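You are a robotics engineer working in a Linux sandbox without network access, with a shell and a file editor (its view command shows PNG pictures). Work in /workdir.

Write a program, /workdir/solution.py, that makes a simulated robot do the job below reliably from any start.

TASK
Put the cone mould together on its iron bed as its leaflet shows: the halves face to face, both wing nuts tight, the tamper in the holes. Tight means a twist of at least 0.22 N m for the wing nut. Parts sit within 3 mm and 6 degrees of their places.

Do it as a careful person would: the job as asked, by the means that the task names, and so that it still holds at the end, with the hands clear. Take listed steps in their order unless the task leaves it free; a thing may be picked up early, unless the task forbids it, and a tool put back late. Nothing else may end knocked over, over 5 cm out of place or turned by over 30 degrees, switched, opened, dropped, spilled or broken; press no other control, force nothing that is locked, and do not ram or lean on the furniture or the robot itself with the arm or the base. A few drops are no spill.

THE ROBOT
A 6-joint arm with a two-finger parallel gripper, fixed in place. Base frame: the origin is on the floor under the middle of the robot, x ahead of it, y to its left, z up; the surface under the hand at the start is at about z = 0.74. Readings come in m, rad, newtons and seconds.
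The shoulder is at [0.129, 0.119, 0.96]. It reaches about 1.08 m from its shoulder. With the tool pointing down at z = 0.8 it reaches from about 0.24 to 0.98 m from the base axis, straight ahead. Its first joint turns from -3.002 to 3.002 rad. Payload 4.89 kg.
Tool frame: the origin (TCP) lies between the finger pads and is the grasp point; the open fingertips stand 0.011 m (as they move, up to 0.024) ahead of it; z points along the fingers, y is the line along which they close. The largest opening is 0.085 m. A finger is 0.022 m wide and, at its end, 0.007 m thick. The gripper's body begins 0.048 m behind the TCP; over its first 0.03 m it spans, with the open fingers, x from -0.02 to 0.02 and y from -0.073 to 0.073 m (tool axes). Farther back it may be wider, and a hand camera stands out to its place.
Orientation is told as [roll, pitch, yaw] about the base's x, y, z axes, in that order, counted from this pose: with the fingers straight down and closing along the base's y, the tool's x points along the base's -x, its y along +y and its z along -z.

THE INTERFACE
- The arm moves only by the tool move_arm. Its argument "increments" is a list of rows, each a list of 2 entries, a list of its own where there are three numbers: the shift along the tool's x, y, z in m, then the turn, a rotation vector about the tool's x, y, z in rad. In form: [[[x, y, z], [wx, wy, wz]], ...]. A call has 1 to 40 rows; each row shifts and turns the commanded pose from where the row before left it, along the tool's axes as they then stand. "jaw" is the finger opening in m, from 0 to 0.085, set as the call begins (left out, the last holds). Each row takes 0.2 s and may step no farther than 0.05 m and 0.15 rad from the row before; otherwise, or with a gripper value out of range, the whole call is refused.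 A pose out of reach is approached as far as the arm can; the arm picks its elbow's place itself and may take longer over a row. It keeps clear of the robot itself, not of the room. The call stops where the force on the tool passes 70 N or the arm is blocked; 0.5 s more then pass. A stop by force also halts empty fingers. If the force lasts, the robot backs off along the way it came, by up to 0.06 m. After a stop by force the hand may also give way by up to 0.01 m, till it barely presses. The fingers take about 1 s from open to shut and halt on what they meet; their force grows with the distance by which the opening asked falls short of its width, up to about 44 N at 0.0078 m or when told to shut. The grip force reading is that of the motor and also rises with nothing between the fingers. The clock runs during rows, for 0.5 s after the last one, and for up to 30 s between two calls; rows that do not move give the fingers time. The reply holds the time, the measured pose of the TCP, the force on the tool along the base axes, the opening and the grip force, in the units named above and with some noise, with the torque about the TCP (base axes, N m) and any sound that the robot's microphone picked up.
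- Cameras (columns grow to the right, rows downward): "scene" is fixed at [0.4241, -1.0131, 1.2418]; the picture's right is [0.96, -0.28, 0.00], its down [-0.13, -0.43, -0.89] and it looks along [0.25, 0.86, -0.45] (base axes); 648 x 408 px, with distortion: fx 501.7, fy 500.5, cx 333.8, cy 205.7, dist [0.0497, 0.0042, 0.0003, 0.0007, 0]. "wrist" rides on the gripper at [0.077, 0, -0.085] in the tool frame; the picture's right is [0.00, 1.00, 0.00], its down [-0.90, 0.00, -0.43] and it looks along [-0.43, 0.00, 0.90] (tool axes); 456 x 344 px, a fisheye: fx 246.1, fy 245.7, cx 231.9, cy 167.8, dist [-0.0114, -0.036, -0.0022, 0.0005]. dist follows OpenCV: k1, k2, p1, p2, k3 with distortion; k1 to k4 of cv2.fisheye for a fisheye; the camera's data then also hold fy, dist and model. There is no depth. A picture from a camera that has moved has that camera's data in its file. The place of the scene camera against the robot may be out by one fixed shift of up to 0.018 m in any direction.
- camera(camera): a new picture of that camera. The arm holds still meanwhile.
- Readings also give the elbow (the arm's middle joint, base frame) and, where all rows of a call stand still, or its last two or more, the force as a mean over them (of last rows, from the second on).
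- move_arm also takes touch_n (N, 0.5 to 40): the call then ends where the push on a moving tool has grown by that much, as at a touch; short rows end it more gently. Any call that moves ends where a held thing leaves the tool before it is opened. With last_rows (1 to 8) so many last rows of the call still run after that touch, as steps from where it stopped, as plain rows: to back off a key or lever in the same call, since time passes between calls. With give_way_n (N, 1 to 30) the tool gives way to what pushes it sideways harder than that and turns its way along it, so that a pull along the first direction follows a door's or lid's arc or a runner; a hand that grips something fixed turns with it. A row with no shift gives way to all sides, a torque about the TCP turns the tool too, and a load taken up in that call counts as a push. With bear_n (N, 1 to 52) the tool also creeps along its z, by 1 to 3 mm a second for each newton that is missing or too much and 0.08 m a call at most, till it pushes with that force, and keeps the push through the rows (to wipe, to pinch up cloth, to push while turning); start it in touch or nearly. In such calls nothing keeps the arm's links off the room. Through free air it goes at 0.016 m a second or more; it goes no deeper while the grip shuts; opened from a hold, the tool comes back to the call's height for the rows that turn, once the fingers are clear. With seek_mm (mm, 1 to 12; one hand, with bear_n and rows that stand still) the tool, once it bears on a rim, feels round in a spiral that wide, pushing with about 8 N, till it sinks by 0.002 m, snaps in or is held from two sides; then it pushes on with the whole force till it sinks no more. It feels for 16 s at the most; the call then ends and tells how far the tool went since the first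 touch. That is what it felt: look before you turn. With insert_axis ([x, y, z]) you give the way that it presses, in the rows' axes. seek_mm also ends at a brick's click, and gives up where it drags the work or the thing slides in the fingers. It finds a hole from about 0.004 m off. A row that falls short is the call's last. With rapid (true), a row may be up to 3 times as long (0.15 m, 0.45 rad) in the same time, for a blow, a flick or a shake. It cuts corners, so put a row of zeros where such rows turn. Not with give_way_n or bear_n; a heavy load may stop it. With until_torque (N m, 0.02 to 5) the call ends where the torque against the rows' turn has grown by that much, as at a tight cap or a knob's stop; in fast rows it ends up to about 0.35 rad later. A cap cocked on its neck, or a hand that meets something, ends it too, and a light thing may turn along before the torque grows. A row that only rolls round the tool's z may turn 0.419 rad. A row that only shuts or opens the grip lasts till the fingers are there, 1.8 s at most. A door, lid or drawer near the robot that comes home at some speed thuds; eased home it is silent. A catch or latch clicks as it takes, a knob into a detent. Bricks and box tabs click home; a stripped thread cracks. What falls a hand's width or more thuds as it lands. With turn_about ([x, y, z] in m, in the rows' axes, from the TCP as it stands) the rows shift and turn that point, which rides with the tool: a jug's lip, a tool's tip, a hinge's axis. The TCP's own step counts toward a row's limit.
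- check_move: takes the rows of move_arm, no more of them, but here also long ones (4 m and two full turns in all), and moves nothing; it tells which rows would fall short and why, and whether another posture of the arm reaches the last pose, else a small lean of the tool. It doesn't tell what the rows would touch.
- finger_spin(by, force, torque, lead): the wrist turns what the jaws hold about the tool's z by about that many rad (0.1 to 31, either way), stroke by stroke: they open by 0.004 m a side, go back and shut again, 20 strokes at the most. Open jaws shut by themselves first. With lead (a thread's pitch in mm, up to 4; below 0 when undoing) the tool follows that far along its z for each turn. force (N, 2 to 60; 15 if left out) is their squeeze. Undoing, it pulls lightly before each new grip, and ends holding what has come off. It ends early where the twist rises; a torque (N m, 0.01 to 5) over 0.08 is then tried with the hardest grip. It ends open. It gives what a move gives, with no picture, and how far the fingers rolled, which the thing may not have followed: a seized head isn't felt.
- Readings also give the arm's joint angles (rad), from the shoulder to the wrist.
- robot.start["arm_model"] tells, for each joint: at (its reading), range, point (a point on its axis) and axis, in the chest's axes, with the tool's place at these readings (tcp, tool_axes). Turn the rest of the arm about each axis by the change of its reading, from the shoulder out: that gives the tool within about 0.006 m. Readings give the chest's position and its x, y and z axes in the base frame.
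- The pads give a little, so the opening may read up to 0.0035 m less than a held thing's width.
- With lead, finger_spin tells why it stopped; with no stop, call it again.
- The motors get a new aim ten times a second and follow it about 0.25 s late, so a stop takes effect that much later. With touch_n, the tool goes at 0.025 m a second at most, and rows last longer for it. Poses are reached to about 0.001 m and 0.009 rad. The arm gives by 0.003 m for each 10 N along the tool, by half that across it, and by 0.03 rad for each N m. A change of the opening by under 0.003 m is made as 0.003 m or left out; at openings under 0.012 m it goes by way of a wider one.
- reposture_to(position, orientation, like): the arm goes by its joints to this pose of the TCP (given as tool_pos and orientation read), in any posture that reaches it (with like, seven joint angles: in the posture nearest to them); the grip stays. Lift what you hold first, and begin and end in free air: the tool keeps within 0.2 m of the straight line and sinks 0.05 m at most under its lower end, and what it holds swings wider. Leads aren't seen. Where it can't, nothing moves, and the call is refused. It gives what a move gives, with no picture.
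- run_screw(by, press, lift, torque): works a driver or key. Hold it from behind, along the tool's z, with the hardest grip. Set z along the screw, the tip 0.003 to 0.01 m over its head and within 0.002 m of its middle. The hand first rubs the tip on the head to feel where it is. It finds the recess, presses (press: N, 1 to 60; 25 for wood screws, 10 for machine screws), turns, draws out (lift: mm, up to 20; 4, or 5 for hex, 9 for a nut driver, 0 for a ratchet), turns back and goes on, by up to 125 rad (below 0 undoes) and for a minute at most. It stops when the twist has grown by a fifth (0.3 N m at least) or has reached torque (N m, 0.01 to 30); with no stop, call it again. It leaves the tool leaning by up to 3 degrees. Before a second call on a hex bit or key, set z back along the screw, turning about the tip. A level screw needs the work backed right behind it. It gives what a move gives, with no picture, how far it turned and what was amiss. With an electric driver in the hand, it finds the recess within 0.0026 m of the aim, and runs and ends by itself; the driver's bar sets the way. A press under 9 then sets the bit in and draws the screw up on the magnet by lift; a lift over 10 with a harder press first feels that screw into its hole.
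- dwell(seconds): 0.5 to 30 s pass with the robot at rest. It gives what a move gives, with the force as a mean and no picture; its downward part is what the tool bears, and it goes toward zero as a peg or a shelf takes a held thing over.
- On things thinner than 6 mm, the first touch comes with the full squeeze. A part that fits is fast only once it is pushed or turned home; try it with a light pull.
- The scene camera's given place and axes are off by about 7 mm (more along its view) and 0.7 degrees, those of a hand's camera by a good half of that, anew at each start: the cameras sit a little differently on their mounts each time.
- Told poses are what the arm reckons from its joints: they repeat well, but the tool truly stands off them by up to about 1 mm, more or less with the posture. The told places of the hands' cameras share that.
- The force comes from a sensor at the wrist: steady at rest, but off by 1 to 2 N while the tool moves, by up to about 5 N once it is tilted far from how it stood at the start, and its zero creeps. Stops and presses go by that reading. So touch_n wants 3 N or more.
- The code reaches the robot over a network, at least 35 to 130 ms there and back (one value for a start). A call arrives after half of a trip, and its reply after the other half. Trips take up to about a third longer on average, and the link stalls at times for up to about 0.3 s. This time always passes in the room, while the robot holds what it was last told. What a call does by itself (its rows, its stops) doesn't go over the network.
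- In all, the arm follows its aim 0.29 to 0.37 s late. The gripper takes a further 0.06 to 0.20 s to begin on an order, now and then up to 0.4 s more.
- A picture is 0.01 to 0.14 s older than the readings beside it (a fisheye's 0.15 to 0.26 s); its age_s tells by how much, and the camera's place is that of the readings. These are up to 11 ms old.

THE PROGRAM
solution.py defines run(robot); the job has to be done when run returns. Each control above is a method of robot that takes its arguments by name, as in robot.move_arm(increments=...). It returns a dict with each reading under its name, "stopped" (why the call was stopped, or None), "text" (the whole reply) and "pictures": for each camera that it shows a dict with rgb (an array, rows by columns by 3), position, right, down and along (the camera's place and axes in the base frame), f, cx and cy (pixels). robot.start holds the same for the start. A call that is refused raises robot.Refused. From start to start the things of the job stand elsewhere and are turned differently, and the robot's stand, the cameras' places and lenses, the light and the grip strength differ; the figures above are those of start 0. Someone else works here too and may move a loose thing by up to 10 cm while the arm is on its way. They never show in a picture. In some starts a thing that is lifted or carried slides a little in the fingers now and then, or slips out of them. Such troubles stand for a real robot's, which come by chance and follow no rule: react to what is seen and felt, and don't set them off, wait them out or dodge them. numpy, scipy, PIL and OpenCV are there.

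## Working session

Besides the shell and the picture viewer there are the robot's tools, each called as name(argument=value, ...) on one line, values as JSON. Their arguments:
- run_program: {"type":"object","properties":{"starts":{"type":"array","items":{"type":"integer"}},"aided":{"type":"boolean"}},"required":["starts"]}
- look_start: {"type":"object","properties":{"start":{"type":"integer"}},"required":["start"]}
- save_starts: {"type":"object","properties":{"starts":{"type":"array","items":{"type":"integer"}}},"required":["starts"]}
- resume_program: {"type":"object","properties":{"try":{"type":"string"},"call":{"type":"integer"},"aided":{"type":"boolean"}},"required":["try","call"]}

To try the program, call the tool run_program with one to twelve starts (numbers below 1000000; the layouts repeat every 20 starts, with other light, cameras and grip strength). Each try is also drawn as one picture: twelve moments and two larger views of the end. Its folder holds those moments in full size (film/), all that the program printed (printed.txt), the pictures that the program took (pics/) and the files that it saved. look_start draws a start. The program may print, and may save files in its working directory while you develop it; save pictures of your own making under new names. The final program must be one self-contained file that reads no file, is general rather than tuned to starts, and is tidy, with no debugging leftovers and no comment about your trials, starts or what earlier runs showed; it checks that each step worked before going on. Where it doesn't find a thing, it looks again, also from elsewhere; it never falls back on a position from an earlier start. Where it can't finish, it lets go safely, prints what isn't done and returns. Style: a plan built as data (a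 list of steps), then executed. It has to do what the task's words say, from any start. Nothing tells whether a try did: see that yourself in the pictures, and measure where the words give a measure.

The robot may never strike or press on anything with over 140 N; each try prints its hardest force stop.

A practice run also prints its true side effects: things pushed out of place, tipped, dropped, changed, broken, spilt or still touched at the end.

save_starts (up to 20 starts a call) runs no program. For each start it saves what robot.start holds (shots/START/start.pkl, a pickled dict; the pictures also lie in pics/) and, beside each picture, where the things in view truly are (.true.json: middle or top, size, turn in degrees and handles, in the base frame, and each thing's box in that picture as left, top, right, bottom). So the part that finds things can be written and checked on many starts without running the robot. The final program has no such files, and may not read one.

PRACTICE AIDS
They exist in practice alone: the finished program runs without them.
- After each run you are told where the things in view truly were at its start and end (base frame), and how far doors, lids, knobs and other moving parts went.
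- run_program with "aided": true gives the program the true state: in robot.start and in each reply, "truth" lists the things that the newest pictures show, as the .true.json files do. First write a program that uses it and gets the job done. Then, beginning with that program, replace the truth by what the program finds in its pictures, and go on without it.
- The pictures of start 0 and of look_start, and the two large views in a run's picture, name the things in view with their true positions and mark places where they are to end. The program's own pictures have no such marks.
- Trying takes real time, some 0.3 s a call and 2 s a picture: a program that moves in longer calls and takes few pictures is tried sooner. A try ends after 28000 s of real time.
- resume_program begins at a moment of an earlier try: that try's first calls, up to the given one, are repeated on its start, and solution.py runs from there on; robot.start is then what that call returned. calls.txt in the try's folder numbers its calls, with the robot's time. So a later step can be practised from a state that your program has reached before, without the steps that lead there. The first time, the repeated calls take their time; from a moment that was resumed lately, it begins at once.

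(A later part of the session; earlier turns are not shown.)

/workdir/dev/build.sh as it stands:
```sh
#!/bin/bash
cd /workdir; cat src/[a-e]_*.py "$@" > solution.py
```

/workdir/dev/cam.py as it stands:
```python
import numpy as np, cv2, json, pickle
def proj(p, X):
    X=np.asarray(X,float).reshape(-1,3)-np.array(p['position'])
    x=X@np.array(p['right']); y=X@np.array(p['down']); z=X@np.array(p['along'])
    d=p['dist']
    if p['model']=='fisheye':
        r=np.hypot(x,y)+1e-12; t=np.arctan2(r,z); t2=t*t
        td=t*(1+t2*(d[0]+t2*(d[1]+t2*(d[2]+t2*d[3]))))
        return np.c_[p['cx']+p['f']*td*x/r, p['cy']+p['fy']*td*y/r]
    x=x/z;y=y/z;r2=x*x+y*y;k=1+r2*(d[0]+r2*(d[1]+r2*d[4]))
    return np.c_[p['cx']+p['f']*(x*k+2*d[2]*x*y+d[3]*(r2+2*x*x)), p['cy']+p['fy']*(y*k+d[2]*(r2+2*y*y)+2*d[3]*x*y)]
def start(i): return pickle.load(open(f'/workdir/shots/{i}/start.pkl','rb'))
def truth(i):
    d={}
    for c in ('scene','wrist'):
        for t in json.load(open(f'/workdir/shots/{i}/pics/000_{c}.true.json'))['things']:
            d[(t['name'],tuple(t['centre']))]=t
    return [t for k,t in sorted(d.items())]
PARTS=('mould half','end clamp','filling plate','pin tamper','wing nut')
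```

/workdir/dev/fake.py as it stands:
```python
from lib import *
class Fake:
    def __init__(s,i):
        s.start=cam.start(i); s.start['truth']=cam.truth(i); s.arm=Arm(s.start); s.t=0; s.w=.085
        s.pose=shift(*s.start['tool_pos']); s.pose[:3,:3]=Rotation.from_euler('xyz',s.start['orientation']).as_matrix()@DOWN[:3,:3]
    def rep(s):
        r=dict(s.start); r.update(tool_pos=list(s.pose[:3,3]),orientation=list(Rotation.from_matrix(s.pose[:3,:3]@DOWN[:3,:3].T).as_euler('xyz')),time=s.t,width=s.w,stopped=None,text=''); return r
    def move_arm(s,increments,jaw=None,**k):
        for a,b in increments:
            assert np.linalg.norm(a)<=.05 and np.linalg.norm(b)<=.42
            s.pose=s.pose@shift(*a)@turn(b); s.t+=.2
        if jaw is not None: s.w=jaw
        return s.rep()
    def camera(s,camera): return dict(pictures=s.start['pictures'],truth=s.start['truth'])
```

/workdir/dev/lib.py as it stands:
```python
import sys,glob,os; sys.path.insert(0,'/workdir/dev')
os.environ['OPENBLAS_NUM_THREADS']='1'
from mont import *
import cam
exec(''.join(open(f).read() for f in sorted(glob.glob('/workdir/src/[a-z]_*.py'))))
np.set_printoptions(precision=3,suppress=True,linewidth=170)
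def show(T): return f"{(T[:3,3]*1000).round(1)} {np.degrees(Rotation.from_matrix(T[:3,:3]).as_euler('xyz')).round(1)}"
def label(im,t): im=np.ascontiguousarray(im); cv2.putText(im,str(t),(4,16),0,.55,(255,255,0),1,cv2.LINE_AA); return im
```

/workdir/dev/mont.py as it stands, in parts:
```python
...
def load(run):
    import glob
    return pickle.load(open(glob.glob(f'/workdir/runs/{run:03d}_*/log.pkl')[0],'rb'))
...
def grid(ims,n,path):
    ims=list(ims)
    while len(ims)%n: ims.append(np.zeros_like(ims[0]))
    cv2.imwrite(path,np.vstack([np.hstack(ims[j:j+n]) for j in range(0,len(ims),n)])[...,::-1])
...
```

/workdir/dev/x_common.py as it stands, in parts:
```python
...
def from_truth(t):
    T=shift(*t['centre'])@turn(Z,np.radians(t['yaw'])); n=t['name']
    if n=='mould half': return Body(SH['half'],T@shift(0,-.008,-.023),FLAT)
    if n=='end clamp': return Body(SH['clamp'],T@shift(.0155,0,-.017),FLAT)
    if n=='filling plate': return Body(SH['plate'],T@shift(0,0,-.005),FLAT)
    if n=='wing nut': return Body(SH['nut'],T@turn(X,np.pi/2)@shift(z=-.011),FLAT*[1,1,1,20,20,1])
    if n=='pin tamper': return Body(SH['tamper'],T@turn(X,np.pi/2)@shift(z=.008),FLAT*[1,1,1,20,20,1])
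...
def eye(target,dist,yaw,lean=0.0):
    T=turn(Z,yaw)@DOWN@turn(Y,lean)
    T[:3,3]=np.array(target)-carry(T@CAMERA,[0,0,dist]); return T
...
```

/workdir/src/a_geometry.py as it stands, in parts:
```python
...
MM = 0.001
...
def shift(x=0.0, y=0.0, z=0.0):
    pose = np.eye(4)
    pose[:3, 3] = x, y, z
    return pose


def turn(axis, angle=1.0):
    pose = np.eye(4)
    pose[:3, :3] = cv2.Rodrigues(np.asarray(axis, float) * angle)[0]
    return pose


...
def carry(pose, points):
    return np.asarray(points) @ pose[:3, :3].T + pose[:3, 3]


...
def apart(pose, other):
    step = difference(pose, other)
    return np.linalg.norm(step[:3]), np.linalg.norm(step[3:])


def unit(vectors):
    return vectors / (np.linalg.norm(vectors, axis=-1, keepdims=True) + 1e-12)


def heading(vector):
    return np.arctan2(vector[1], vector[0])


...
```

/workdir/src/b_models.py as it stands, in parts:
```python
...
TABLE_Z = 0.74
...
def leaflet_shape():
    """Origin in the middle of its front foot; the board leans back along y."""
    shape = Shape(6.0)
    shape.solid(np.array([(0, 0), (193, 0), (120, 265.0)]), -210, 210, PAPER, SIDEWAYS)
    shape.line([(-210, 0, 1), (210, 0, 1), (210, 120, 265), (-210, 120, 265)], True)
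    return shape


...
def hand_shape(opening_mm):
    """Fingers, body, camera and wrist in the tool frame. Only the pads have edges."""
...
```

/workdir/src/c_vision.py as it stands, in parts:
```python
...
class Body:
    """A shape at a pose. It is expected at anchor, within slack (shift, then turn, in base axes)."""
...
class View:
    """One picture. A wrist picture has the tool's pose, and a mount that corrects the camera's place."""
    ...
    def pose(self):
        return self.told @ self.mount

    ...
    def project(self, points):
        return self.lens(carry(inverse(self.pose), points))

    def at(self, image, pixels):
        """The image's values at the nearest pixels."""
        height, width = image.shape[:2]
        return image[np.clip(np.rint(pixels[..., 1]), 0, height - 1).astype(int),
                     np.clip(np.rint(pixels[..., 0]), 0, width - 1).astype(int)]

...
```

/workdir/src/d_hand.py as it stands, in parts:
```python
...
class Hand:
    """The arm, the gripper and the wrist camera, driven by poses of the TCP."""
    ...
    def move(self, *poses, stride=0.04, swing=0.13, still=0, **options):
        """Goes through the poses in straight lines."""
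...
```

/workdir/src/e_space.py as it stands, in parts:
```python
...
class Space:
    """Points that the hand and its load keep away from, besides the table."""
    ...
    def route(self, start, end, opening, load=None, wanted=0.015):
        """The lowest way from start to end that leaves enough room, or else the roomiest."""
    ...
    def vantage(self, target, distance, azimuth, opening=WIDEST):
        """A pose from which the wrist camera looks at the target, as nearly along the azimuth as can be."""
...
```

```bash
cd /workdir; export OPENBLAS_NUM_THREADS=1
cat > dev/x8.py <<'EOF'
def run(robot):
    h=Hand(robot); out=dict(start=robot.start,views=[],truth=[])
    T=[t for t in robot.start['truth'] if from_truth(t)]; c=np.mean([t['centre'] for t in T],0); c[2]=TABLE_Z
    sp=Space(h.arm,np.zeros((0,3))); az=heading(c-h.arm.points[0]); leaf=None
    def shot(P):
        R=None if P is None else sp.route(h.pose,P,.085)
        if R is None: print('no route'); return []
        if not h.move(*R,still=2) or apart(h.pose,P)[0]>.003: say(h,'shot')
        r=robot.camera(camera='wrist'); out['views'].append((r['pictures']['wrist'],h.pose,h.opening)); out['truth'].append(r['truth']); return r['truth']
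    for k,d in enumerate((0,.9,-.9,1.8,-1.8)):
        if k>2 and leaf: break
        for t in shot(sp.vantage(c,.41,az+d)):
            if t['name']=='mould leaflet': leaf=t
    if leaf is None: print('no leaflet'); pickle.dump(out,open('survey.pkl','wb')); return
    L=shift(*leaf['centre'][:2],.74)@turn(Z,np.radians(leaf['yaw']))
    S=leaflet_shape(); sp=Space(h.arm,np.vstack([carry(L@shift(x,-.0965),np.vstack([S.skin,S.points])) for x in (0,-.45,.45)]))
    bed=L@shift(.029,-.248)@turn(Z,np.radians(-2)); out['bed']=bed; az=heading(bed[:3,1])
    for d in (-1.57,-.5,.5,1.57): shot(sp.vantage(bed[:3,3]+[0,0,.02],.25,az+d))
    for x,y,d in ((-.22,0,.8),(-.17,-.14,0),(0,-.15,-.6),(.15,-.1,0)): shot(sp.vantage(carry(bed,[x,y,0]),.25,az+d))
    pickle.dump(out,open('survey.pkl','wb'))
EOF
cat > dev/t3.py <<'EOF'
from fake import *
import time,os
os.chdir('/tmp')
exec(open('/workdir/dev/x_common.py').read()+open('/workdir/dev/x8.py').read())
def say(h,t): pass
for i in range(20):
    r=Fake(i); t=time.time()
    if i==0: r.start['truth'].append(dict(name='mould leaflet',centre=[1.02,-.31,.873],yaw=-88))
    try: run(r); print(i,'ok',r.t,time.time()-t)
    except Exception as e:
        import traceback; print(i,traceback.format_exc()[-400:])
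EOF
cd dev; python t3.py 2>&1 | grep -v "no leaflet" | tr '\n' ';'; cd ..; dev/build.sh dev/x_common.py dev/x8.py
```

```text
0 ok 24.399999999999945 0.10335040092468262;1 ok 22.199999999999953 0.059912681579589844;2 ok 20.59999999999996 0.056359291076660156;3 ok 21.599999999999955 0.05106687545776367;4 ok 20.799999999999958 0.049337148666381836;5 ok 21.199999999999957 0.04971456527709961;6 ok 21.599999999999955 0.04914498329162598;7 ok 20.59999999999996 0.04581260681152344;8 ok 22.199999999999953 0.0517885684967041;9 ok 21.199999999999957 0.04739689826965332;10 ok 21.799999999999955 0.04635024070739746;11 ok 22.399999999999952 0.050386667251586914;12 ok 20.999999999999957 0.04928112030029297;13 ok 22.199999999999953 0.051950693130493164;14 ok 21.599999999999955 0.05210280418395996;15 ok 25.79999999999994 0.10923886299133301;16 ok 21.799999999999955 0.05645036697387695;17 ok 21.399999999999956 0.05751967430114746;18 ok 21.999999999999954 0.04900407791137695;19 ok 21.599999999999955 0.06057620048522949;
```

run_program(starts=[0,13], aided=true)

```text
start 0: the program ran to its end; ended at 34 s after 22 calls; force stops 0; side effects: none; picture: runs/014_start0/film.png
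truly, at the start (base frame, m): mould half middle [0.864, -0.247, 0.763], turned -113.0 degrees; end clamp middle [0.668, -0.332, 0.757], turned 66.0 degrees; mould half middle [0.68, -0.062, 0.763], turned 178.0 degrees; end clamp middle [0.865, -0.431, 0.757], turned -178.0 degrees; filling plate middle [0.571, -0.45, 0.745], turned -81.0 degrees; pin tamper middle [0.571, -0.141, 0.749], turned 88.0 degrees; wing nut middle [0.724, -0.508, 0.748], turned -52.0 degrees; wing nut middle [0.677, -0.409, 0.748], turned 125.0 degrees; cork middle [0.57, 0.0, 0.75], turned -90.0 degrees; match holder middle [0.645, 0.04, 0.768], turned -90.0 degrees; cork middle [0.57, 0.06, 0.75], turned -90.0 degrees; cork middle [0.57, 0.12, 0.75], turned -90.0 degrees; brass burner middle [0.645, 0.14, 0.768], turned -90.0 degrees; sliding lid middle [0.765, 0.047, 0.75], turned -90.0 degrees; cork middle [0.57, 0.18, 0.75], turned -90.0 degrees
truly, at the end (base frame, m): mould half middle [0.864, -0.247, 0.763], turned -113.0 degrees; end clamp middle [0.668, -0.332, 0.757], turned 66.0 degrees; mould half middle [0.68, -0.062, 0.763], turned 178.0 degrees; end clamp middle [0.865, -0.431, 0.757], turned -178.0 degrees; filling plate middle [0.571, -0.45, 0.745], turned -81.0 degrees; pin tamper middle [0.571, -0.141, 0.749], turned 88.0 degrees; wing nut middle [0.724, -0.508, 0.748], turned -52.0 degrees; wing nut middle [0.677, -0.409, 0.748], turned 125.0 degrees; mould leaflet middle [1.022, -0.302, 0.873], turned -88.0 degrees

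start 13: the program ran to its end; ended at 34 s after 22 calls; force stops 0; side effects: none; picture: runs/014_start13/film.png
truly, at the start (base frame, m): mould half middle [0.318, 0.508, 0.763], turned 86.0 degrees; end clamp middle [0.783, 0.699, 0.757], turned 90.0 degrees; mould half middle [0.49, 0.493, 0.763], turned -85.0 degrees; end clamp middle [0.695, 0.707, 0.757], turned 145.0 degrees; filling plate middle [0.698, 0.391, 0.745], turned 3.0 degrees; pin tamper middle [0.678, 0.511, 0.749], turned -101.0 degrees; wing nut middle [0.461, 0.749, 0.748], turned 53.0 degrees; wing nut middle [0.774, 0.499, 0.748], turned -5.0 degrees; gift box middle [-0.01, 0.615, 0.777], turned 0.0 degrees; brass burner middle [0.11, 0.495, 0.768], turned 0.0 degrees; yellow pot middle [-0.012, 0.43, 0.762], turned 0.0 degrees; cork middle [0.07, 0.42, 0.75], turned 0.0 degrees; red pot middle [-0.088, 0.43, 0.762], turned 0.0 degrees; cork middle [0.13, 0.42, 0.75], turned 0.0 degrees; match holder middle [0.21, 0.495, 0.768], turned 0.0 degrees; short divider middle [-0.169, 0.615, 0.761], turned 90.0 degrees
truly, at the end (base frame, m): mould half middle [0.318, 0.508, 0.763], turned 86.0 degrees; end clamp middle [0.783, 0.699, 0.757], turned 90.0 degrees; mould half middle [0.49, 0.493, 0.763], turned -85.0 degrees; end clamp middle [0.695, 0.707, 0.757], turned 145.0 degrees; filling plate middle [0.698, 0.391, 0.745], turned 3.0 degrees; pin tamper middle [0.678, 0.511, 0.749], turned -101.0 degrees; wing nut middle [0.461, 0.749, 0.748], turned 53.0 degrees; wing nut middle [0.774, 0.499, 0.748], turned -5.0 degrees; mould leaflet middle [0.52, 0.9, 0.873], turned 2.0 degrees
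```

```bash
cd /workdir/dev; export OPENBLAS_NUM_THREADS=1; cat mont.py; cat ../runs/014_start13/printed.txt; python -c "
from lib import *
S=pickle.load(open('../runs/014_start13/survey.pkl','rb'))
grid([label(v[0]['rgb'],i) for i,v in enumerate(S['views'])],4,'/workdir/v/a.png')
"
```

```text
import cv2, numpy as np, pickle
def load(run):
    import glob
    return pickle.load(open(glob.glob(f'/workdir/runs/{run:03d}_*/log.pkl')[0],'rb'))
def pic(r): return list(r['pictures'].values())[0]
def grid(ims,n,path):
    ims=list(ims)
    while len(ims)%n: ims.append(np.zeros_like(ims[0]))
    cv2.imwrite(path,np.vstack([np.hstack(ims[j:j+n]) for j in range(0,len(ims),n)])[...,::-1])
def crop(im,c,w,h,s):
    M=np.array([[s,0,s*(w/2-c[0])],[0,s,s*(h/2-c[1])]],float)
    return cv2.warpAffine(im,M,(int(w*s),int(h*s)),flags=cv2.INTER_CUBIC)
```

View /workdir/v/a.png

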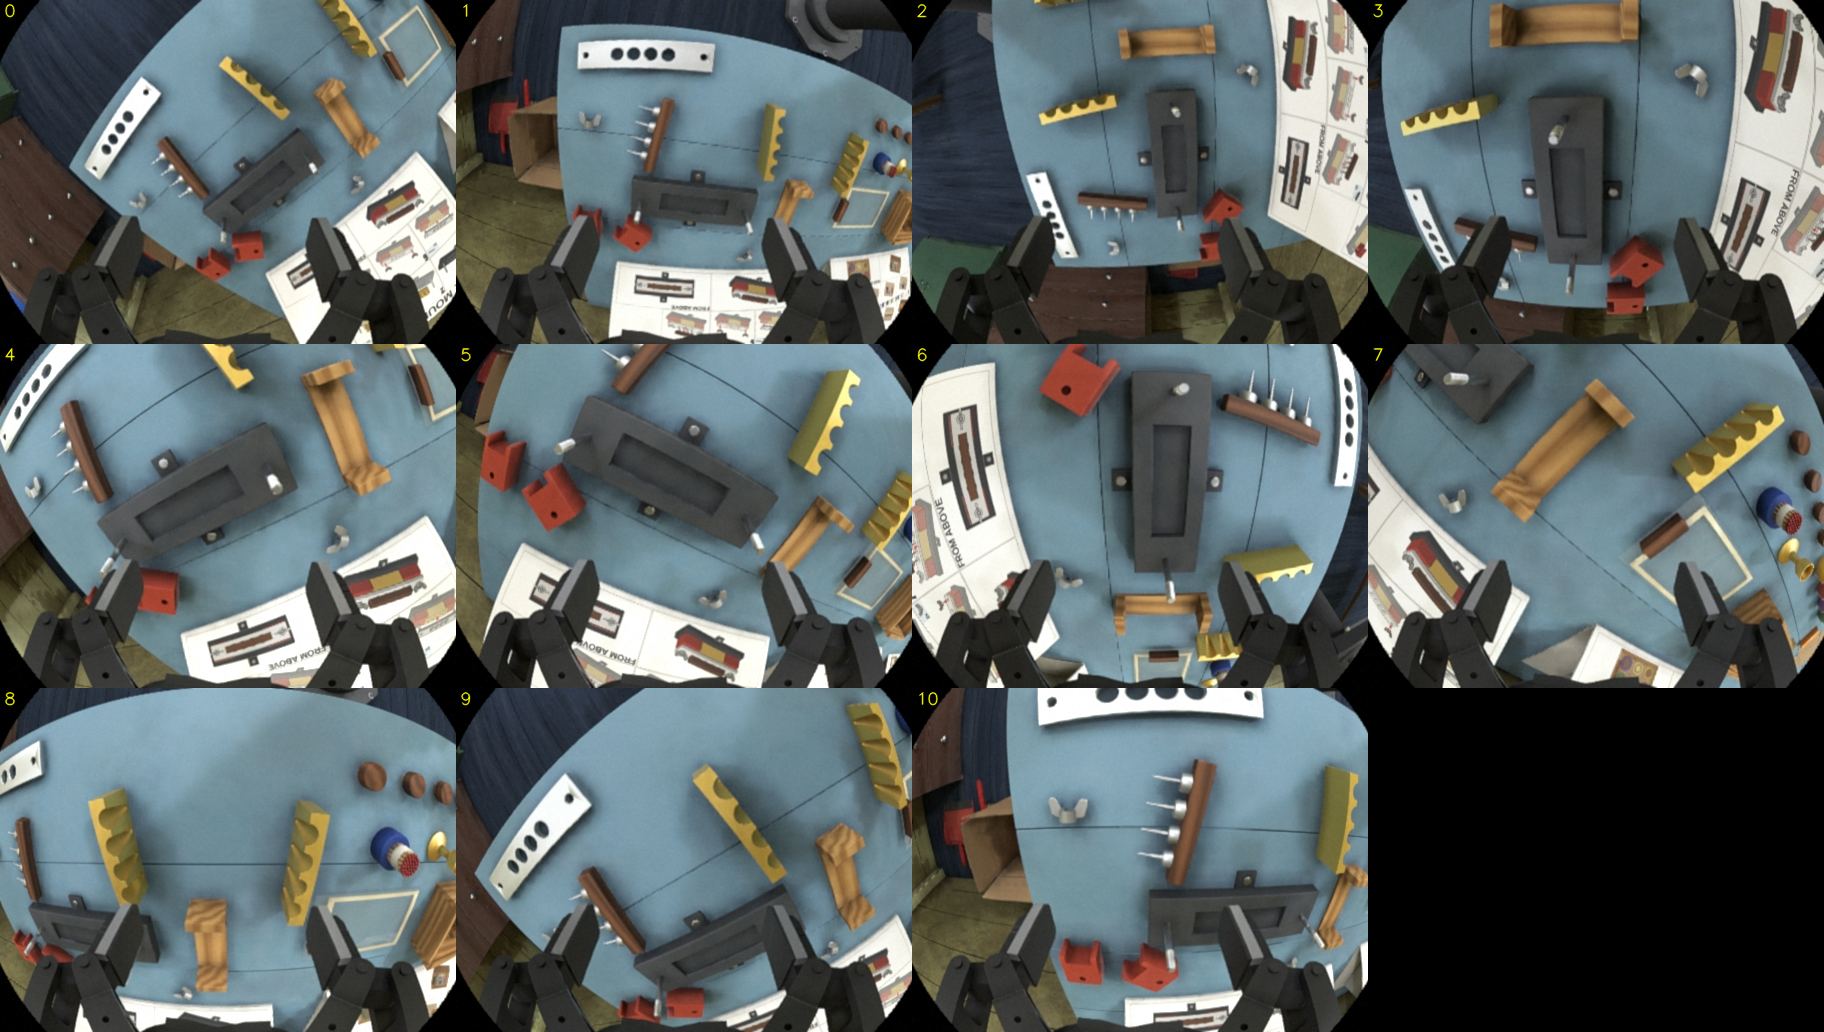

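run_program(starts=[21,42,63,84,105,126,147,168,189], aided=true)

```text
start 21: the program ran to its end; ended at 46 s after 24 calls; force stops 0; side effects: none; picture: runs/015_start21/film.png
truly, at the start (base frame, m): mould half middle [0.42, 0.528, 0.763], turned 128.0 degrees; end clamp middle [0.459, 0.413, 0.757], turned -83.0 degrees; mould half middle [0.265, 0.68, 0.763], turned 49.0 degrees; end clamp middle [0.516, 0.7, 0.757], turned 109.0 degrees; filling plate middle [0.307, 0.454, 0.745], turned -43.0 degrees; pin tamper middle [0.273, 0.514, 0.759], turned 115.0 degrees; wing nut middle [0.551, 0.573, 0.748], turned 49.0 degrees; wing nut middle [0.327, 0.627, 0.748], turned -151.0 degrees
truly, at the end (base frame, m): mould half middle [0.42, 0.528, 0.763], turned 128.0 degrees; end clamp middle [0.459, 0.413, 0.757], turned -83.0 degrees; mould half middle [0.265, 0.68, 0.763], turned 49.0 degrees; end clamp middle [0.516, 0.7, 0.757], turned 109.0 degrees; filling plate middle [0.307, 0.454, 0.745], turned -43.0 degrees; pin tamper middle [0.273, 0.514, 0.759], turned 115.0 degrees; wing nut middle [0.551, 0.573, 0.748], turned 49.0 degrees; wing nut middle [0.327, 0.627, 0.748], turned -151.0 degrees; mould leaflet middle [0.56, 0.887, 0.873], turned -44.0 degrees

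start 42: the program ran to its end; ended at 45 s after 24 calls; force stops 0; side effects: none; picture: runs/015_start42/film.png
truly, at the start (base frame, m): mould half middle [0.269, 0.683, 0.763], turned -109.0 degrees; end clamp middle [0.518, 0.569, 0.757], turned -117.0 degrees; mould half middle [0.407, 0.648, 0.763], turned -35.0 degrees; end clamp middle [0.362, 0.61, 0.757], turned -49.0 degrees; filling plate middle [0.371, 0.474, 0.745], turned -61.0 degrees; pin tamper middle [0.524, 0.722, 0.756], turned 140.0 degrees; wing nut middle [0.238, 0.8, 0.748], turned -3.0 degrees; wing nut middle [0.337, 0.827, 0.748], turned 19.0 degrees
truly, at the end (base frame, m): mould half middle [0.269, 0.683, 0.763], turned -109.0 degrees; end clamp middle [0.518, 0.569, 0.757], turned -117.0 degrees; mould half middle [0.407, 0.648, 0.763], turned -35.0 degrees; end clamp middle [0.362, 0.61, 0.757], turned -49.0 degrees; filling plate middle [0.371, 0.474, 0.745], turned -61.0 degrees; pin tamper middle [0.524, 0.722, 0.756], turned 140.0 degrees; wing nut middle [0.238, 0.8, 0.748], turned -3.0 degrees; wing nut middle [0.337, 0.827, 0.748], turned 19.0 degrees; mould leaflet middle [0.563, 0.98, 0.873], turned -37.0 degrees

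start 63: the program ran to its end; ended at 35 s after 22 calls; force stops 0; side effects: none; picture: runs/015_start63/film.png
truly, at the start (base frame, m): mould half middle [0.161, 0.722, 0.763], turned 80.0 degrees; end clamp middle [0.484, 0.509, 0.757], turned -36.0 degrees; mould half middle [0.386, 0.6, 0.763], turned -39.0 degrees; end clamp middle [0.609, 0.648, 0.757], turned 139.0 degrees; filling plate middle [0.389, 0.44, 0.745], turned -22.0 degrees; pin tamper middle [0.416, 0.792, 0.755], turned 90.0 degrees; wing nut middle [0.544, 0.542, 0.748], turned -138.0 degrees; wing nut middle [0.582, 0.511, 0.748], turned 99.0 degrees
truly, at the end (base frame, m): mould half middle [0.161, 0.722, 0.763], turned 80.0 degrees; end clamp middle [0.484, 0.509, 0.757], turned -36.0 degrees; mould half middle [0.386, 0.6, 0.763], turned -39.0 degrees; end clamp middle [0.609, 0.648, 0.757], turned 139.0 degrees; filling plate middle [0.389, 0.44, 0.745], turned -22.0 degrees; pin tamper middle [0.416, 0.792, 0.755], turned 90.0 degrees; wing nut middle [0.544, 0.542, 0.748], turned -138.0 degrees; wing nut middle [0.582, 0.511, 0.748], turned 99.0 degrees; mould leaflet middle [0.6, 0.891, 0.873], turned -45.0 degrees

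start 84: the program ran to its end; ended at 47 s after 24 calls; force stops 0; side effects: none; picture: runs/015_start84/film.png
truly, at the start (base frame, m): mould half middle [0.439, 0.649, 0.763], turned -54.0 degrees; end clamp middle [0.564, 0.535, 0.757], turned 31.0 degrees; mould half middle [0.324, 0.657, 0.763], turned 151.0 degrees; end clamp middle [0.699, 0.652, 0.757], turned 139.0 degrees; filling plate middle [0.272, 0.844, 0.745], turned -125.0 degrees; pin tamper middle [0.314, 0.858, 0.758], turned 131.0 degrees; wing nut middle [0.482, 0.694, 0.748], turned 142.0 degrees; wing nut middle [0.405, 0.77, 0.748], turned -103.0 degrees
truly, at the end (base frame, m): mould half middle [0.439, 0.649, 0.763], turned -54.0 degrees; end clamp middle [0.564, 0.535, 0.757], turned 31.0 degrees; mould half middle [0.324, 0.657, 0.763], turned 151.0 degrees; end clamp middle [0.699, 0.652, 0.757], turned 139.0 degrees; filling plate middle [0.272, 0.844, 0.745], turned -125.0 degrees; pin tamper middle [0.314, 0.858, 0.758], turned 131.0 degrees; wing nut middle [0.482, 0.694, 0.748], turned 142.0 degrees; wing nut middle [0.405, 0.77, 0.748], turned -103.0 degrees; mould leaflet middle [0.626, 1.021, 0.873], turned -41.0 degrees; cork middle [0.155, 0.863, 0.75], turned -45.0 degrees

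start 105: the program ran to its end; ended at 34 s after 22 calls; force stops 0; side effects: none; picture: runs/015_start105/film.png
truly, at the start (base frame, m): mould half middle [0.311, 0.621, 0.763], turned 161.0 degrees; end clamp middle [0.533, 0.838, 0.757], turned -171.0 degrees; mould half middle [0.245, 0.711, 0.763], turned 18.0 degrees; end clamp middle [0.542, 0.57, 0.757], turned 81.0 degrees; filling plate middle [0.463, 0.48, 0.745], turned 138.0 degrees; pin tamper middle [0.428, 0.675, 0.749], turned -111.0 degrees; wing nut middle [0.354, 0.742, 0.748], turned -35.0 degrees; wing nut middle [0.45, 0.869, 0.748], turned 142.0 degrees
truly, at the end (base frame, m): mould half middle [0.311, 0.621, 0.763], turned 161.0 degrees; end clamp middle [0.533, 0.838, 0.757], turned -171.0 degrees; mould half middle [0.245, 0.711, 0.763], turned 18.0 degrees; end clamp middle [0.542, 0.57, 0.757], turned 81.0 degrees; filling plate middle [0.463, 0.48, 0.745], turned 138.0 degrees; pin tamper middle [0.428, 0.675, 0.749], turned -111.0 degrees; wing nut middle [0.354, 0.742, 0.748], turned -35.0 degrees; wing nut middle [0.45, 0.869, 0.748], turned 142.0 degrees; mould leaflet middle [0.7, 0.925, 0.873], turned -52.0 degrees

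start 126: the program ran to its end; ended at 48 s after 24 calls; force stops 0; side effects: none; picture: runs/015_start126/film.png
truly, at the start (base frame, m): mould half middle [0.226, 0.706, 0.763], turned 139.0 degrees; end clamp middle [0.552, 0.571, 0.757], turned -45.0 degrees; mould half middle [0.188, 0.829, 0.763], turned 61.0 degrees; end clamp middle [0.366, 0.631, 0.757], turned 14.0 degrees; filling plate middle [0.346, 0.511, 0.745], turned -42.0 degrees; pin tamper middle [0.4, 0.917, 0.749], turned 110.0 degrees; wing nut middle [0.173, 0.671, 0.748], turned -60.0 degrees; wing nut middle [0.464, 0.567, 0.748], turned -170.0 degrees
truly, at the end (base frame, m): mould half middle [0.226, 0.706, 0.763], turned 139.0 degrees; end clamp middle [0.552, 0.571, 0.757], turned -45.0 degrees; mould half middle [0.188, 0.829, 0.763], turned 61.0 degrees; end clamp middle [0.366, 0.631, 0.757], turned 14.0 degrees; filling plate middle [0.346, 0.511, 0.745], turned -42.0 degrees; pin tamper middle [0.4, 0.917, 0.749], turned 110.0 degrees; wing nut middle [0.173, 0.671, 0.748], turned -60.0 degrees; wing nut middle [0.464, 0.567, 0.748], turned -170.0 degrees; mould leaflet middle [0.638, 0.933, 0.873], turned -41.0 degrees

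start 147: the program ran to its end; ended at 34 s after 22 calls; force stops 0; side effects: none; picture: runs/015_start147/film.png
truly, at the start (base frame, m): mould half middle [0.235, 0.638, 0.763], turned -16.0 degrees; end clamp middle [0.334, 0.666, 0.757], turned -176.0 degrees; mould half middle [0.313, 0.905, 0.763], turned -125.0 degrees; end clamp middle [0.662, 0.614, 0.757], turned 26.0 degrees; filling plate middle [0.438, 0.493, 0.745], turned 103.0 degrees; pin tamper middle [0.186, 0.714, 0.749], turned -130.0 degrees; wing nut middle [0.525, 0.787, 0.748], turned 132.0 degrees; wing nut middle [0.488, 0.589, 0.748], turned -59.0 degrees; cork middle [0.085, 0.792, 0.75], turned -45.0 degrees; cork middle [0.042, 0.834, 0.75], turned -45.0 degrees; match holder middle [0.11, 0.873, 0.768], turned -45.0 degrees; cork middle [0.0, 0.877, 0.75], turned -45.0 degrees
truly, at the end (base frame, m): mould half middle [0.235, 0.638, 0.763], turned -16.0 degrees; end clamp middle [0.334, 0.666, 0.757], turned -176.0 degrees; mould half middle [0.313, 0.905, 0.763], turned -125.0 degrees; end clamp middle [0.662, 0.614, 0.757], turned 26.0 degrees; filling plate middle [0.438, 0.493, 0.745], turned 103.0 degrees; pin tamper middle [0.186, 0.714, 0.749], turned -130.0 degrees; wing nut middle [0.525, 0.787, 0.748], turned 132.0 degrees; wing nut middle [0.488, 0.589, 0.748], turned -59.0 degrees; mould leaflet middle [0.649, 0.905, 0.873], turned -39.0 degrees

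start 168: the program ran to its end; ended at 46 s after 24 calls; force stops 0; side effects: none; picture: runs/015_start168/film.png
truly, at the start (base frame, m): mould half middle [0.196, 0.635, 0.763], turned 124.0 degrees; end clamp middle [0.397, 0.612, 0.757], turned -39.0 degrees; mould half middle [0.266, 0.708, 0.763], turned 55.0 degrees; end clamp middle [0.535, 0.59, 0.757], turned 133.0 degrees; filling plate middle [0.343, 0.532, 0.745], turned -57.0 degrees; pin tamper middle [0.239, 0.878, 0.749], turned 52.0 degrees; wing nut middle [0.089, 0.775, 0.748], turned -72.0 degrees; wing nut middle [0.356, 0.668, 0.748], turned -150.0 degrees
truly, at the end (base frame, m): mould half middle [0.196, 0.635, 0.763], turned 124.0 degrees; end clamp middle [0.397, 0.612, 0.757], turned -39.0 degrees; mould half middle [0.266, 0.708, 0.763], turned 55.0 degrees; end clamp middle [0.535, 0.59, 0.757], turned 133.0 degrees; filling plate middle [0.343, 0.532, 0.745], turned -57.0 degrees; pin tamper middle [0.239, 0.878, 0.749], turned 52.0 degrees; wing nut middle [0.089, 0.775, 0.748], turned -72.0 degrees; wing nut middle [0.356, 0.668, 0.748], turned -150.0 degrees; mould leaflet middle [0.569, 0.96, 0.873], turned -39.0 degrees

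start 189: the program ran to its end; ended at 46 s after 24 calls; force stops 0; side effects: none; picture: runs/015_start189/film.png
truly, at the start (base frame, m): mould half middle [0.119, 0.738, 0.763], turned 163.0 degrees; end clamp middle [0.413, 0.588, 0.757], turned -81.0 degrees; mould half middle [0.276, 0.739, 0.763], turned -124.0 degrees; end clamp middle [0.4, 0.878, 0.757], turned -61.0 degrees; filling plate middle [0.317, 0.581, 0.745], turned -44.0 degrees; pin tamper middle [0.235, 0.811, 0.749], turned -122.0 degrees; wing nut middle [0.574, 0.681, 0.748], turned -124.0 degrees; wing nut middle [0.333, 0.47, 0.748], turned 135.0 degrees
truly, at the end (base frame, m): mould half middle [0.119, 0.738, 0.763], turned 163.0 degrees; end clamp middle [0.413, 0.588, 0.757], turned -81.0 degrees; mould half middle [0.276, 0.739, 0.763], turned -124.0 degrees; end clamp middle [0.4, 0.878, 0.757], turned -61.0 degrees; filling plate middle [0.317, 0.581, 0.745], turned -44.0 degrees; pin tamper middle [0.235, 0.811, 0.749], turned -122.0 degrees; wing nut middle [0.574, 0.681, 0.748], turned -124.0 degrees; wing nut middle [0.333, 0.47, 0.748], turned 135.0 degrees; mould leaflet middle [0.631, 0.935, 0.873], turned -46.0 degrees
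```

run_program(starts=[210,231,252,274,295,316,337,358,379], aided=true)

```text
start 210: the program ran to its end; ended at 47 s after 24 calls; force stops 0; side effects: none; picture: runs/016_start210/film.png
truly, at the start (base frame, m): mould half middle [0.185, 0.617, 0.763], turned -3.0 degrees; end clamp middle [0.475, 0.437, 0.757], turned 5.0 degrees; mould half middle [0.283, 0.452, 0.763], turned -39.0 degrees; end clamp middle [0.505, 0.73, 0.757], turned 0.0 degrees; filling plate middle [0.346, 0.46, 0.745], turned -45.0 degrees; pin tamper middle [0.368, 0.655, 0.757], turned -45.0 degrees; wing nut middle [0.452, 0.54, 0.748], turned -23.0 degrees; wing nut middle [0.59, 0.639, 0.748], turned -19.0 degrees; cork middle [0.049, 0.757, 0.75], turned -45.0 degrees; cork middle [0.007, 0.799, 0.75], turned -45.0 degrees; match holder middle [0.074, 0.838, 0.768], turned -45.0 degrees
truly, at the end (base frame, m): mould half middle [0.185, 0.617, 0.763], turned -3.0 degrees; end clamp middle [0.475, 0.437, 0.757], turned 5.0 degrees; mould half middle [0.283, 0.452, 0.763], turned -39.0 degrees; end clamp middle [0.505, 0.73, 0.757], turned 0.0 degrees; filling plate middle [0.346, 0.46, 0.745], turned -45.0 degrees; pin tamper middle [0.368, 0.655, 0.757], turned -45.0 degrees; wing nut middle [0.452, 0.54, 0.748], turned -23.0 degrees; wing nut middle [0.59, 0.639, 0.748], turned -19.0 degrees; mould leaflet middle [0.622, 0.866, 0.873], turned -41.0 degrees

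start 231: the program ran to its end; ended at 38 s after 22 calls; force stops 0; side effects: none; picture: runs/016_start231/film.png
truly, at the start (base frame, m): mould half middle [0.163, 0.756, 0.763], turned 93.0 degrees; end clamp middle [0.473, 0.6, 0.757], turned -88.0 degrees; mould half middle [0.078, 0.569, 0.763], turned 163.0 degrees; end clamp middle [0.351, 0.62, 0.757], turned -9.0 degrees; filling plate middle [0.379, 0.497, 0.745], turned 8.0 degrees; pin tamper middle [0.19, 0.568, 0.749], turned 137.0 degrees; wing nut middle [0.399, 0.81, 0.748], turned 148.0 degrees; wing nut middle [0.434, 0.689, 0.748], turned 63.0 degrees
truly, at the end (base frame, m): mould half middle [0.163, 0.756, 0.763], turned 93.0 degrees; end clamp middle [0.473, 0.6, 0.757], turned -88.0 degrees; mould half middle [0.078, 0.569, 0.763], turned 163.0 degrees; end clamp middle [0.351, 0.62, 0.757], turned -9.0 degrees; filling plate middle [0.379, 0.497, 0.745], turned 8.0 degrees; pin tamper middle [0.19, 0.568, 0.749], turned 137.0 degrees; wing nut middle [0.399, 0.81, 0.748], turned 148.0 degrees; wing nut middle [0.434, 0.689, 0.748], turned 63.0 degrees; mould leaflet middle [0.272, 0.987, 0.873], turned 3.0 degrees

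start 252: the program ran to its end; ended at 35 s after 22 calls; force stops 0; side effects: none; picture: runs/016_start252/film.png
truly, at the start (base frame, m): mould half middle [0.366, 0.739, 0.763], turned 138.0 degrees; end clamp middle [0.579, 0.52, 0.757], turned 68.0 degrees; mould half middle [0.297, 0.696, 0.763], turned 127.0 degrees; end clamp middle [0.685, 0.576, 0.757], turned -120.0 degrees; filling plate middle [0.453, 0.465, 0.745], turned 124.0 degrees; pin tamper middle [0.461, 0.824, 0.753], turned 2.0 degrees; wing nut middle [0.44, 0.613, 0.748], turned -43.0 degrees; wing nut middle [0.292, 0.605, 0.748], turned -61.0 degrees; cork middle [0.156, 0.792, 0.75], turned -45.0 degrees; cork middle [0.113, 0.834, 0.75], turned -45.0 degrees; cork middle [0.071, 0.877, 0.75], turned -45.0 degrees
truly, at the end (base frame, m): mould half middle [0.366, 0.739, 0.763], turned 138.0 degrees; end clamp middle [0.579, 0.52, 0.757], turned 68.0 degrees; mould half middle [0.297, 0.696, 0.763], turned 127.0 degrees; end clamp middle [0.685, 0.576, 0.757], turned -120.0 degrees; filling plate middle [0.453, 0.465, 0.745], turned 124.0 degrees; pin tamper middle [0.461, 0.824, 0.753], turned 2.0 degrees; wing nut middle [0.44, 0.613, 0.748], turned -43.0 degrees; wing nut middle [0.292, 0.605, 0.748], turned -61.0 degrees; mould leaflet middle [0.7, 0.851, 0.873], turned -48.0 degrees

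start 274: the program ran to its end; ended at 35 s after 22 calls; force stops 0; side effects: none; picture: runs/016_start274/film.png
truly, at the start (base frame, m): mould half middle [0.145, 0.747, 0.763], turned 53.0 degrees; end clamp middle [0.577, 0.733, 0.757], turned -131.0 degrees; mould half middle [0.331, 0.678, 0.763], turned 154.0 degrees; end clamp middle [0.592, 0.586, 0.757], turned 61.0 degrees; filling plate middle [0.427, 0.514, 0.745], turned -13.0 degrees; pin tamper middle [0.288, 0.817, 0.768], turned -25.0 degrees; wing nut middle [0.456, 0.792, 0.748], turned -123.0 degrees; wing nut middle [0.417, 0.676, 0.748], turned -59.0 degrees; cork middle [0.085, 0.792, 0.75], turned -45.0 degrees; cork middle [0.042, 0.834, 0.75], turned -45.0 degrees
truly, at the end (base frame, m): mould half middle [0.145, 0.747, 0.763], turned 53.0 degrees; end clamp middle [0.577, 0.733, 0.757], turned -131.0 degrees; mould half middle [0.331, 0.678, 0.763], turned 154.0 degrees; end clamp middle [0.592, 0.586, 0.757], turned 61.0 degrees; filling plate middle [0.427, 0.514, 0.745], turned -13.0 degrees; pin tamper middle [0.288, 0.817, 0.768], turned -25.0 degrees; wing nut middle [0.456, 0.792, 0.748], turned -123.0 degrees; wing nut middle [0.417, 0.676, 0.748], turned -59.0 degrees; mould leaflet middle [0.654, 0.887, 0.873], turned -50.0 degrees

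start 295: the program ran to its end; ended at 34 s after 22 calls; force stops 0; side effects: none; picture: runs/016_start295/film.png
truly, at the start (base frame, m): mould half middle [0.139, 0.525, 0.763], turned 119.0 degrees; end clamp middle [0.379, 0.63, 0.757], turned 61.0 degrees; mould half middle [0.375, 0.814, 0.763], turned 8.0 degrees; end clamp middle [0.46, 0.704, 0.757], turned -6.0 degrees; filling plate middle [0.384, 0.516, 0.745], turned 9.0 degrees; pin tamper middle [0.158, 0.614, 0.749], turned -177.0 degrees; wing nut middle [0.052, 0.838, 0.748], turned -5.0 degrees; wing nut middle [0.237, 0.832, 0.748], turned 142.0 degrees
truly, at the end (base frame, m): mould half middle [0.139, 0.525, 0.763], turned 119.0 degrees; end clamp middle [0.379, 0.63, 0.757], turned 61.0 degrees; mould half middle [0.375, 0.814, 0.763], turned 8.0 degrees; end clamp middle [0.46, 0.704, 0.757], turned -6.0 degrees; filling plate middle [0.384, 0.516, 0.745], turned 9.0 degrees; pin tamper middle [0.158, 0.614, 0.749], turned -177.0 degrees; wing nut middle [0.052, 0.838, 0.748], turned -5.0 degrees; wing nut middle [0.237, 0.832, 0.748], turned 142.0 degrees; mould leaflet middle [0.231, 0.99, 0.873], turned 2.0 degrees

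start 316: the program ran to its end; ended at 36 s after 22 calls; force stops 0; side effects: none; picture: runs/016_start316/film.png
truly, at the start (base frame, m): mould half middle [0.277, 0.621, 0.763], turned -174.0 degrees; end clamp middle [0.484, 0.489, 0.757], turned 34.0 degrees; mould half middle [0.6, 0.682, 0.763], turned 121.0 degrees; end clamp middle [0.659, 0.499, 0.757], turned -73.0 degrees; filling plate middle [0.385, 0.449, 0.745], turned 123.0 degrees; pin tamper middle [0.389, 0.835, 0.749], turned 49.0 degrees; wing nut middle [0.424, 0.612, 0.748], turned -164.0 degrees; wing nut middle [0.458, 0.725, 0.748], turned 89.0 degrees; cork middle [0.156, 0.721, 0.75], turned -45.0 degrees; cork middle [0.113, 0.764, 0.75], turned -45.0 degrees; match holder middle [0.18, 0.803, 0.768], turned -45.0 degrees
truly, at the end (base frame, m): mould half middle [0.277, 0.621, 0.763], turned -174.0 degrees; end clamp middle [0.484, 0.489, 0.757], turned 34.0 degrees; mould half middle [0.6, 0.682, 0.763], turned 121.0 degrees; end clamp middle [0.659, 0.499, 0.757], turned -73.0 degrees; filling plate middle [0.385, 0.449, 0.745], turned 123.0 degrees; pin tamper middle [0.389, 0.835, 0.749], turned 49.0 degrees; wing nut middle [0.424, 0.612, 0.748], turned -164.0 degrees; wing nut middle [0.458, 0.725, 0.748], turned 89.0 degrees; mould leaflet middle [0.717, 0.782, 0.873], turned -42.0 degrees

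start 337: the program ran to its end; ended at 47 s after 24 calls; force stops 0; side effects: none; picture: runs/016_start337/film.png
truly, at the start (base frame, m): mould half middle [0.761, 0.378, 0.763], turned 92.0 degrees; end clamp middle [0.816, 0.008, 0.757], turned -154.0 degrees; mould half middle [0.863, 0.29, 0.763], turned -2.0 degrees; end clamp middle [0.807, 0.22, 0.757], turned 154.0 degrees; filling plate middle [0.715, 0.099, 0.745], turned -84.0 degrees; pin tamper middle [1.013, 0.12, 0.749], turned -87.0 degrees; wing nut middle [0.857, 0.105, 0.748], turned 68.0 degrees; wing nut middle [0.938, -0.025, 0.748], turned -70.0 degrees
truly, at the end (base frame, m): mould half middle [0.761, 0.378, 0.763], turned 92.0 degrees; end clamp middle [0.816, 0.008, 0.757], turned -154.0 degrees; mould half middle [0.863, 0.29, 0.763], turned -2.0 degrees; end clamp middle [0.807, 0.22, 0.757], turned 154.0 degrees; filling plate middle [0.715, 0.099, 0.745], turned -84.0 degrees; pin tamper middle [1.013, 0.12, 0.749], turned -87.0 degrees; wing nut middle [0.857, 0.105, 0.748], turned 68.0 degrees; wing nut middle [0.938, -0.025, 0.748], turned -70.0 degrees; mould leaflet middle [1.196, 0.216, 0.873], turned -86.0 degrees

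start 358: the program ran to its end; ended at 35 s after 22 calls; force stops 0; side effects: none; picture: runs/016_start358/film.png
truly, at the start (base frame, m): mould half middle [0.299, 0.706, 0.763], turned 55.0 degrees; end clamp middle [0.566, 0.509, 0.757], turned 97.0 degrees; mould half middle [0.494, 0.819, 0.763], turned 38.0 degrees; end clamp middle [0.71, 0.602, 0.757], turned 141.0 degrees; filling plate middle [0.441, 0.496, 0.745], turned -54.0 degrees; pin tamper middle [0.356, 0.844, 0.749], turned -174.0 degrees; wing nut middle [0.236, 0.775, 0.748], turned 172.0 degrees; wing nut middle [0.428, 0.687, 0.748], turned 57.0 degrees
truly, at the end (base frame, m): mould half middle [0.299, 0.706, 0.763], turned 55.0 degrees; end clamp middle [0.566, 0.509, 0.757], turned 97.0 degrees; mould half middle [0.494, 0.819, 0.763], turned 38.0 degrees; end clamp middle [0.71, 0.602, 0.757], turned 141.0 degrees; filling plate middle [0.441, 0.496, 0.745], turned -54.0 degrees; pin tamper middle [0.356, 0.844, 0.749], turned -174.0 degrees; wing nut middle [0.236, 0.775, 0.748], turned 172.0 degrees; wing nut middle [0.428, 0.687, 0.748], turned 57.0 degrees; mould leaflet middle [0.702, 0.914, 0.873], turned -52.0 degrees

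start 379: the program ran to its end; ended at 36 s after 22 calls; force stops 0; side effects: none; picture: runs/016_start379/film.png
truly, at the start (base frame, m): mould half middle [0.395, 0.606, 0.763], turned 168.0 degrees; end clamp middle [0.57, 0.622, 0.757], turned 17.0 degrees; mould half middle [0.198, 0.696, 0.763], turned -105.0 degrees; end clamp middle [0.575, 0.745, 0.757], turned -114.0 degrees; filling plate middle [0.337, 0.52, 0.745], turned -57.0 degrees; pin tamper middle [0.322, 0.955, 0.749], turned -1.0 degrees; wing nut middle [0.26, 0.774, 0.748], turned -84.0 degrees; wing nut middle [0.494, 0.784, 0.748], turned -17.0 degrees; cork middle [0.049, 0.827, 0.75], turned -45.0 degrees; cork middle [0.007, 0.87, 0.75], turned -45.0 degrees
truly, at the end (base frame, m): mould half middle [0.395, 0.606, 0.763], turned 168.0 degrees; end clamp middle [0.57, 0.622, 0.757], turned 17.0 degrees; mould half middle [0.198, 0.696, 0.763], turned -105.0 degrees; end clamp middle [0.575, 0.745, 0.757], turned -114.0 degrees; filling plate middle [0.337, 0.52, 0.745], turned -57.0 degrees; pin tamper middle [0.322, 0.955, 0.749], turned -1.0 degrees; wing nut middle [0.26, 0.774, 0.748], turned -84.0 degrees; wing nut middle [0.494, 0.784, 0.748], turned -17.0 degrees; mould leaflet middle [0.611, 0.918, 0.873], turned -45.0 degrees
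```

```bash
cd /workdir/dev; export OPENBLAS_NUM_THREADS=1
cat > data.py <<'EOF'
from lib import *
import re,time
exec(open('/workdir/dev/x_common.py').read())
FILES={}
for f in sorted(glob.glob('/workdir/runs/01[456]_*/survey.pkl')): FILES[int(re.search(r'start(\d+)',f).group(1))%20]=f
def survey(i,mount=None):
    S=pickle.load(open(FILES[i],'rb')); mount=np.eye(4) if mount is None else mount; V=[]
    for p,T,o in S['views']:
        v=View(p,T,mount); v.opening=o; v.blockers=[Body(hand_shape(round(o/MM)),T)]; V.append(v)
    S['V']=V; S['mount']=mount
    d={}
    for t in S['start']['truth']+sum(S['truth'],[]): d[(t['name'],tuple(t['centre']))]=t
    S['things']=list(d.values()); return S
def ortho(views,frame,x0,x1,y0,y1,res,z=0):
    xs,ys=np.arange(x0,x1,res),np.arange(y1,y0,-res); G=np.stack([*np.meshgrid(xs,ys),np.full((len(ys),len(xs)),z)],-1); P=carry(frame,G.reshape(-1,3))
    best=np.zeros(len(P)); im=np.zeros((len(P),3))
    for v in views:
        px=v.project(P); d=P-v.pose[:3,3]; w=(-unit(d)[:,2])**3/np.linalg.norm(d,axis=1)*v.at(v.clear,px)*((px[:,1]<200)|(np.abs(px[:,0]-232)<60)&(px[:,1]<270))
        c=cv2.remap(v.rgb,px.reshape(len(ys),len(xs),2).astype(np.float32),None,cv2.INTER_LINEAR).reshape(-1,3); m=w>best; im[m]=c[m]; best[m]=w[m]
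    return im.reshape(len(ys),len(xs),3).astype(np.uint8)
EOF
cat > t4.py <<'EOF'
from data import *
ims=[]
for i in range(20):
    S=survey(i); ims.append(label(ortho(S['V'],S['bed'],-.45,.33,-.33,.22,.002,.01),i))
grid(ims,5,'/workdir/v/a.png')
EOF
time python t4.py
```

```text
real	0m4.443s
user	0m3.663s
sys	0m0.401s
```

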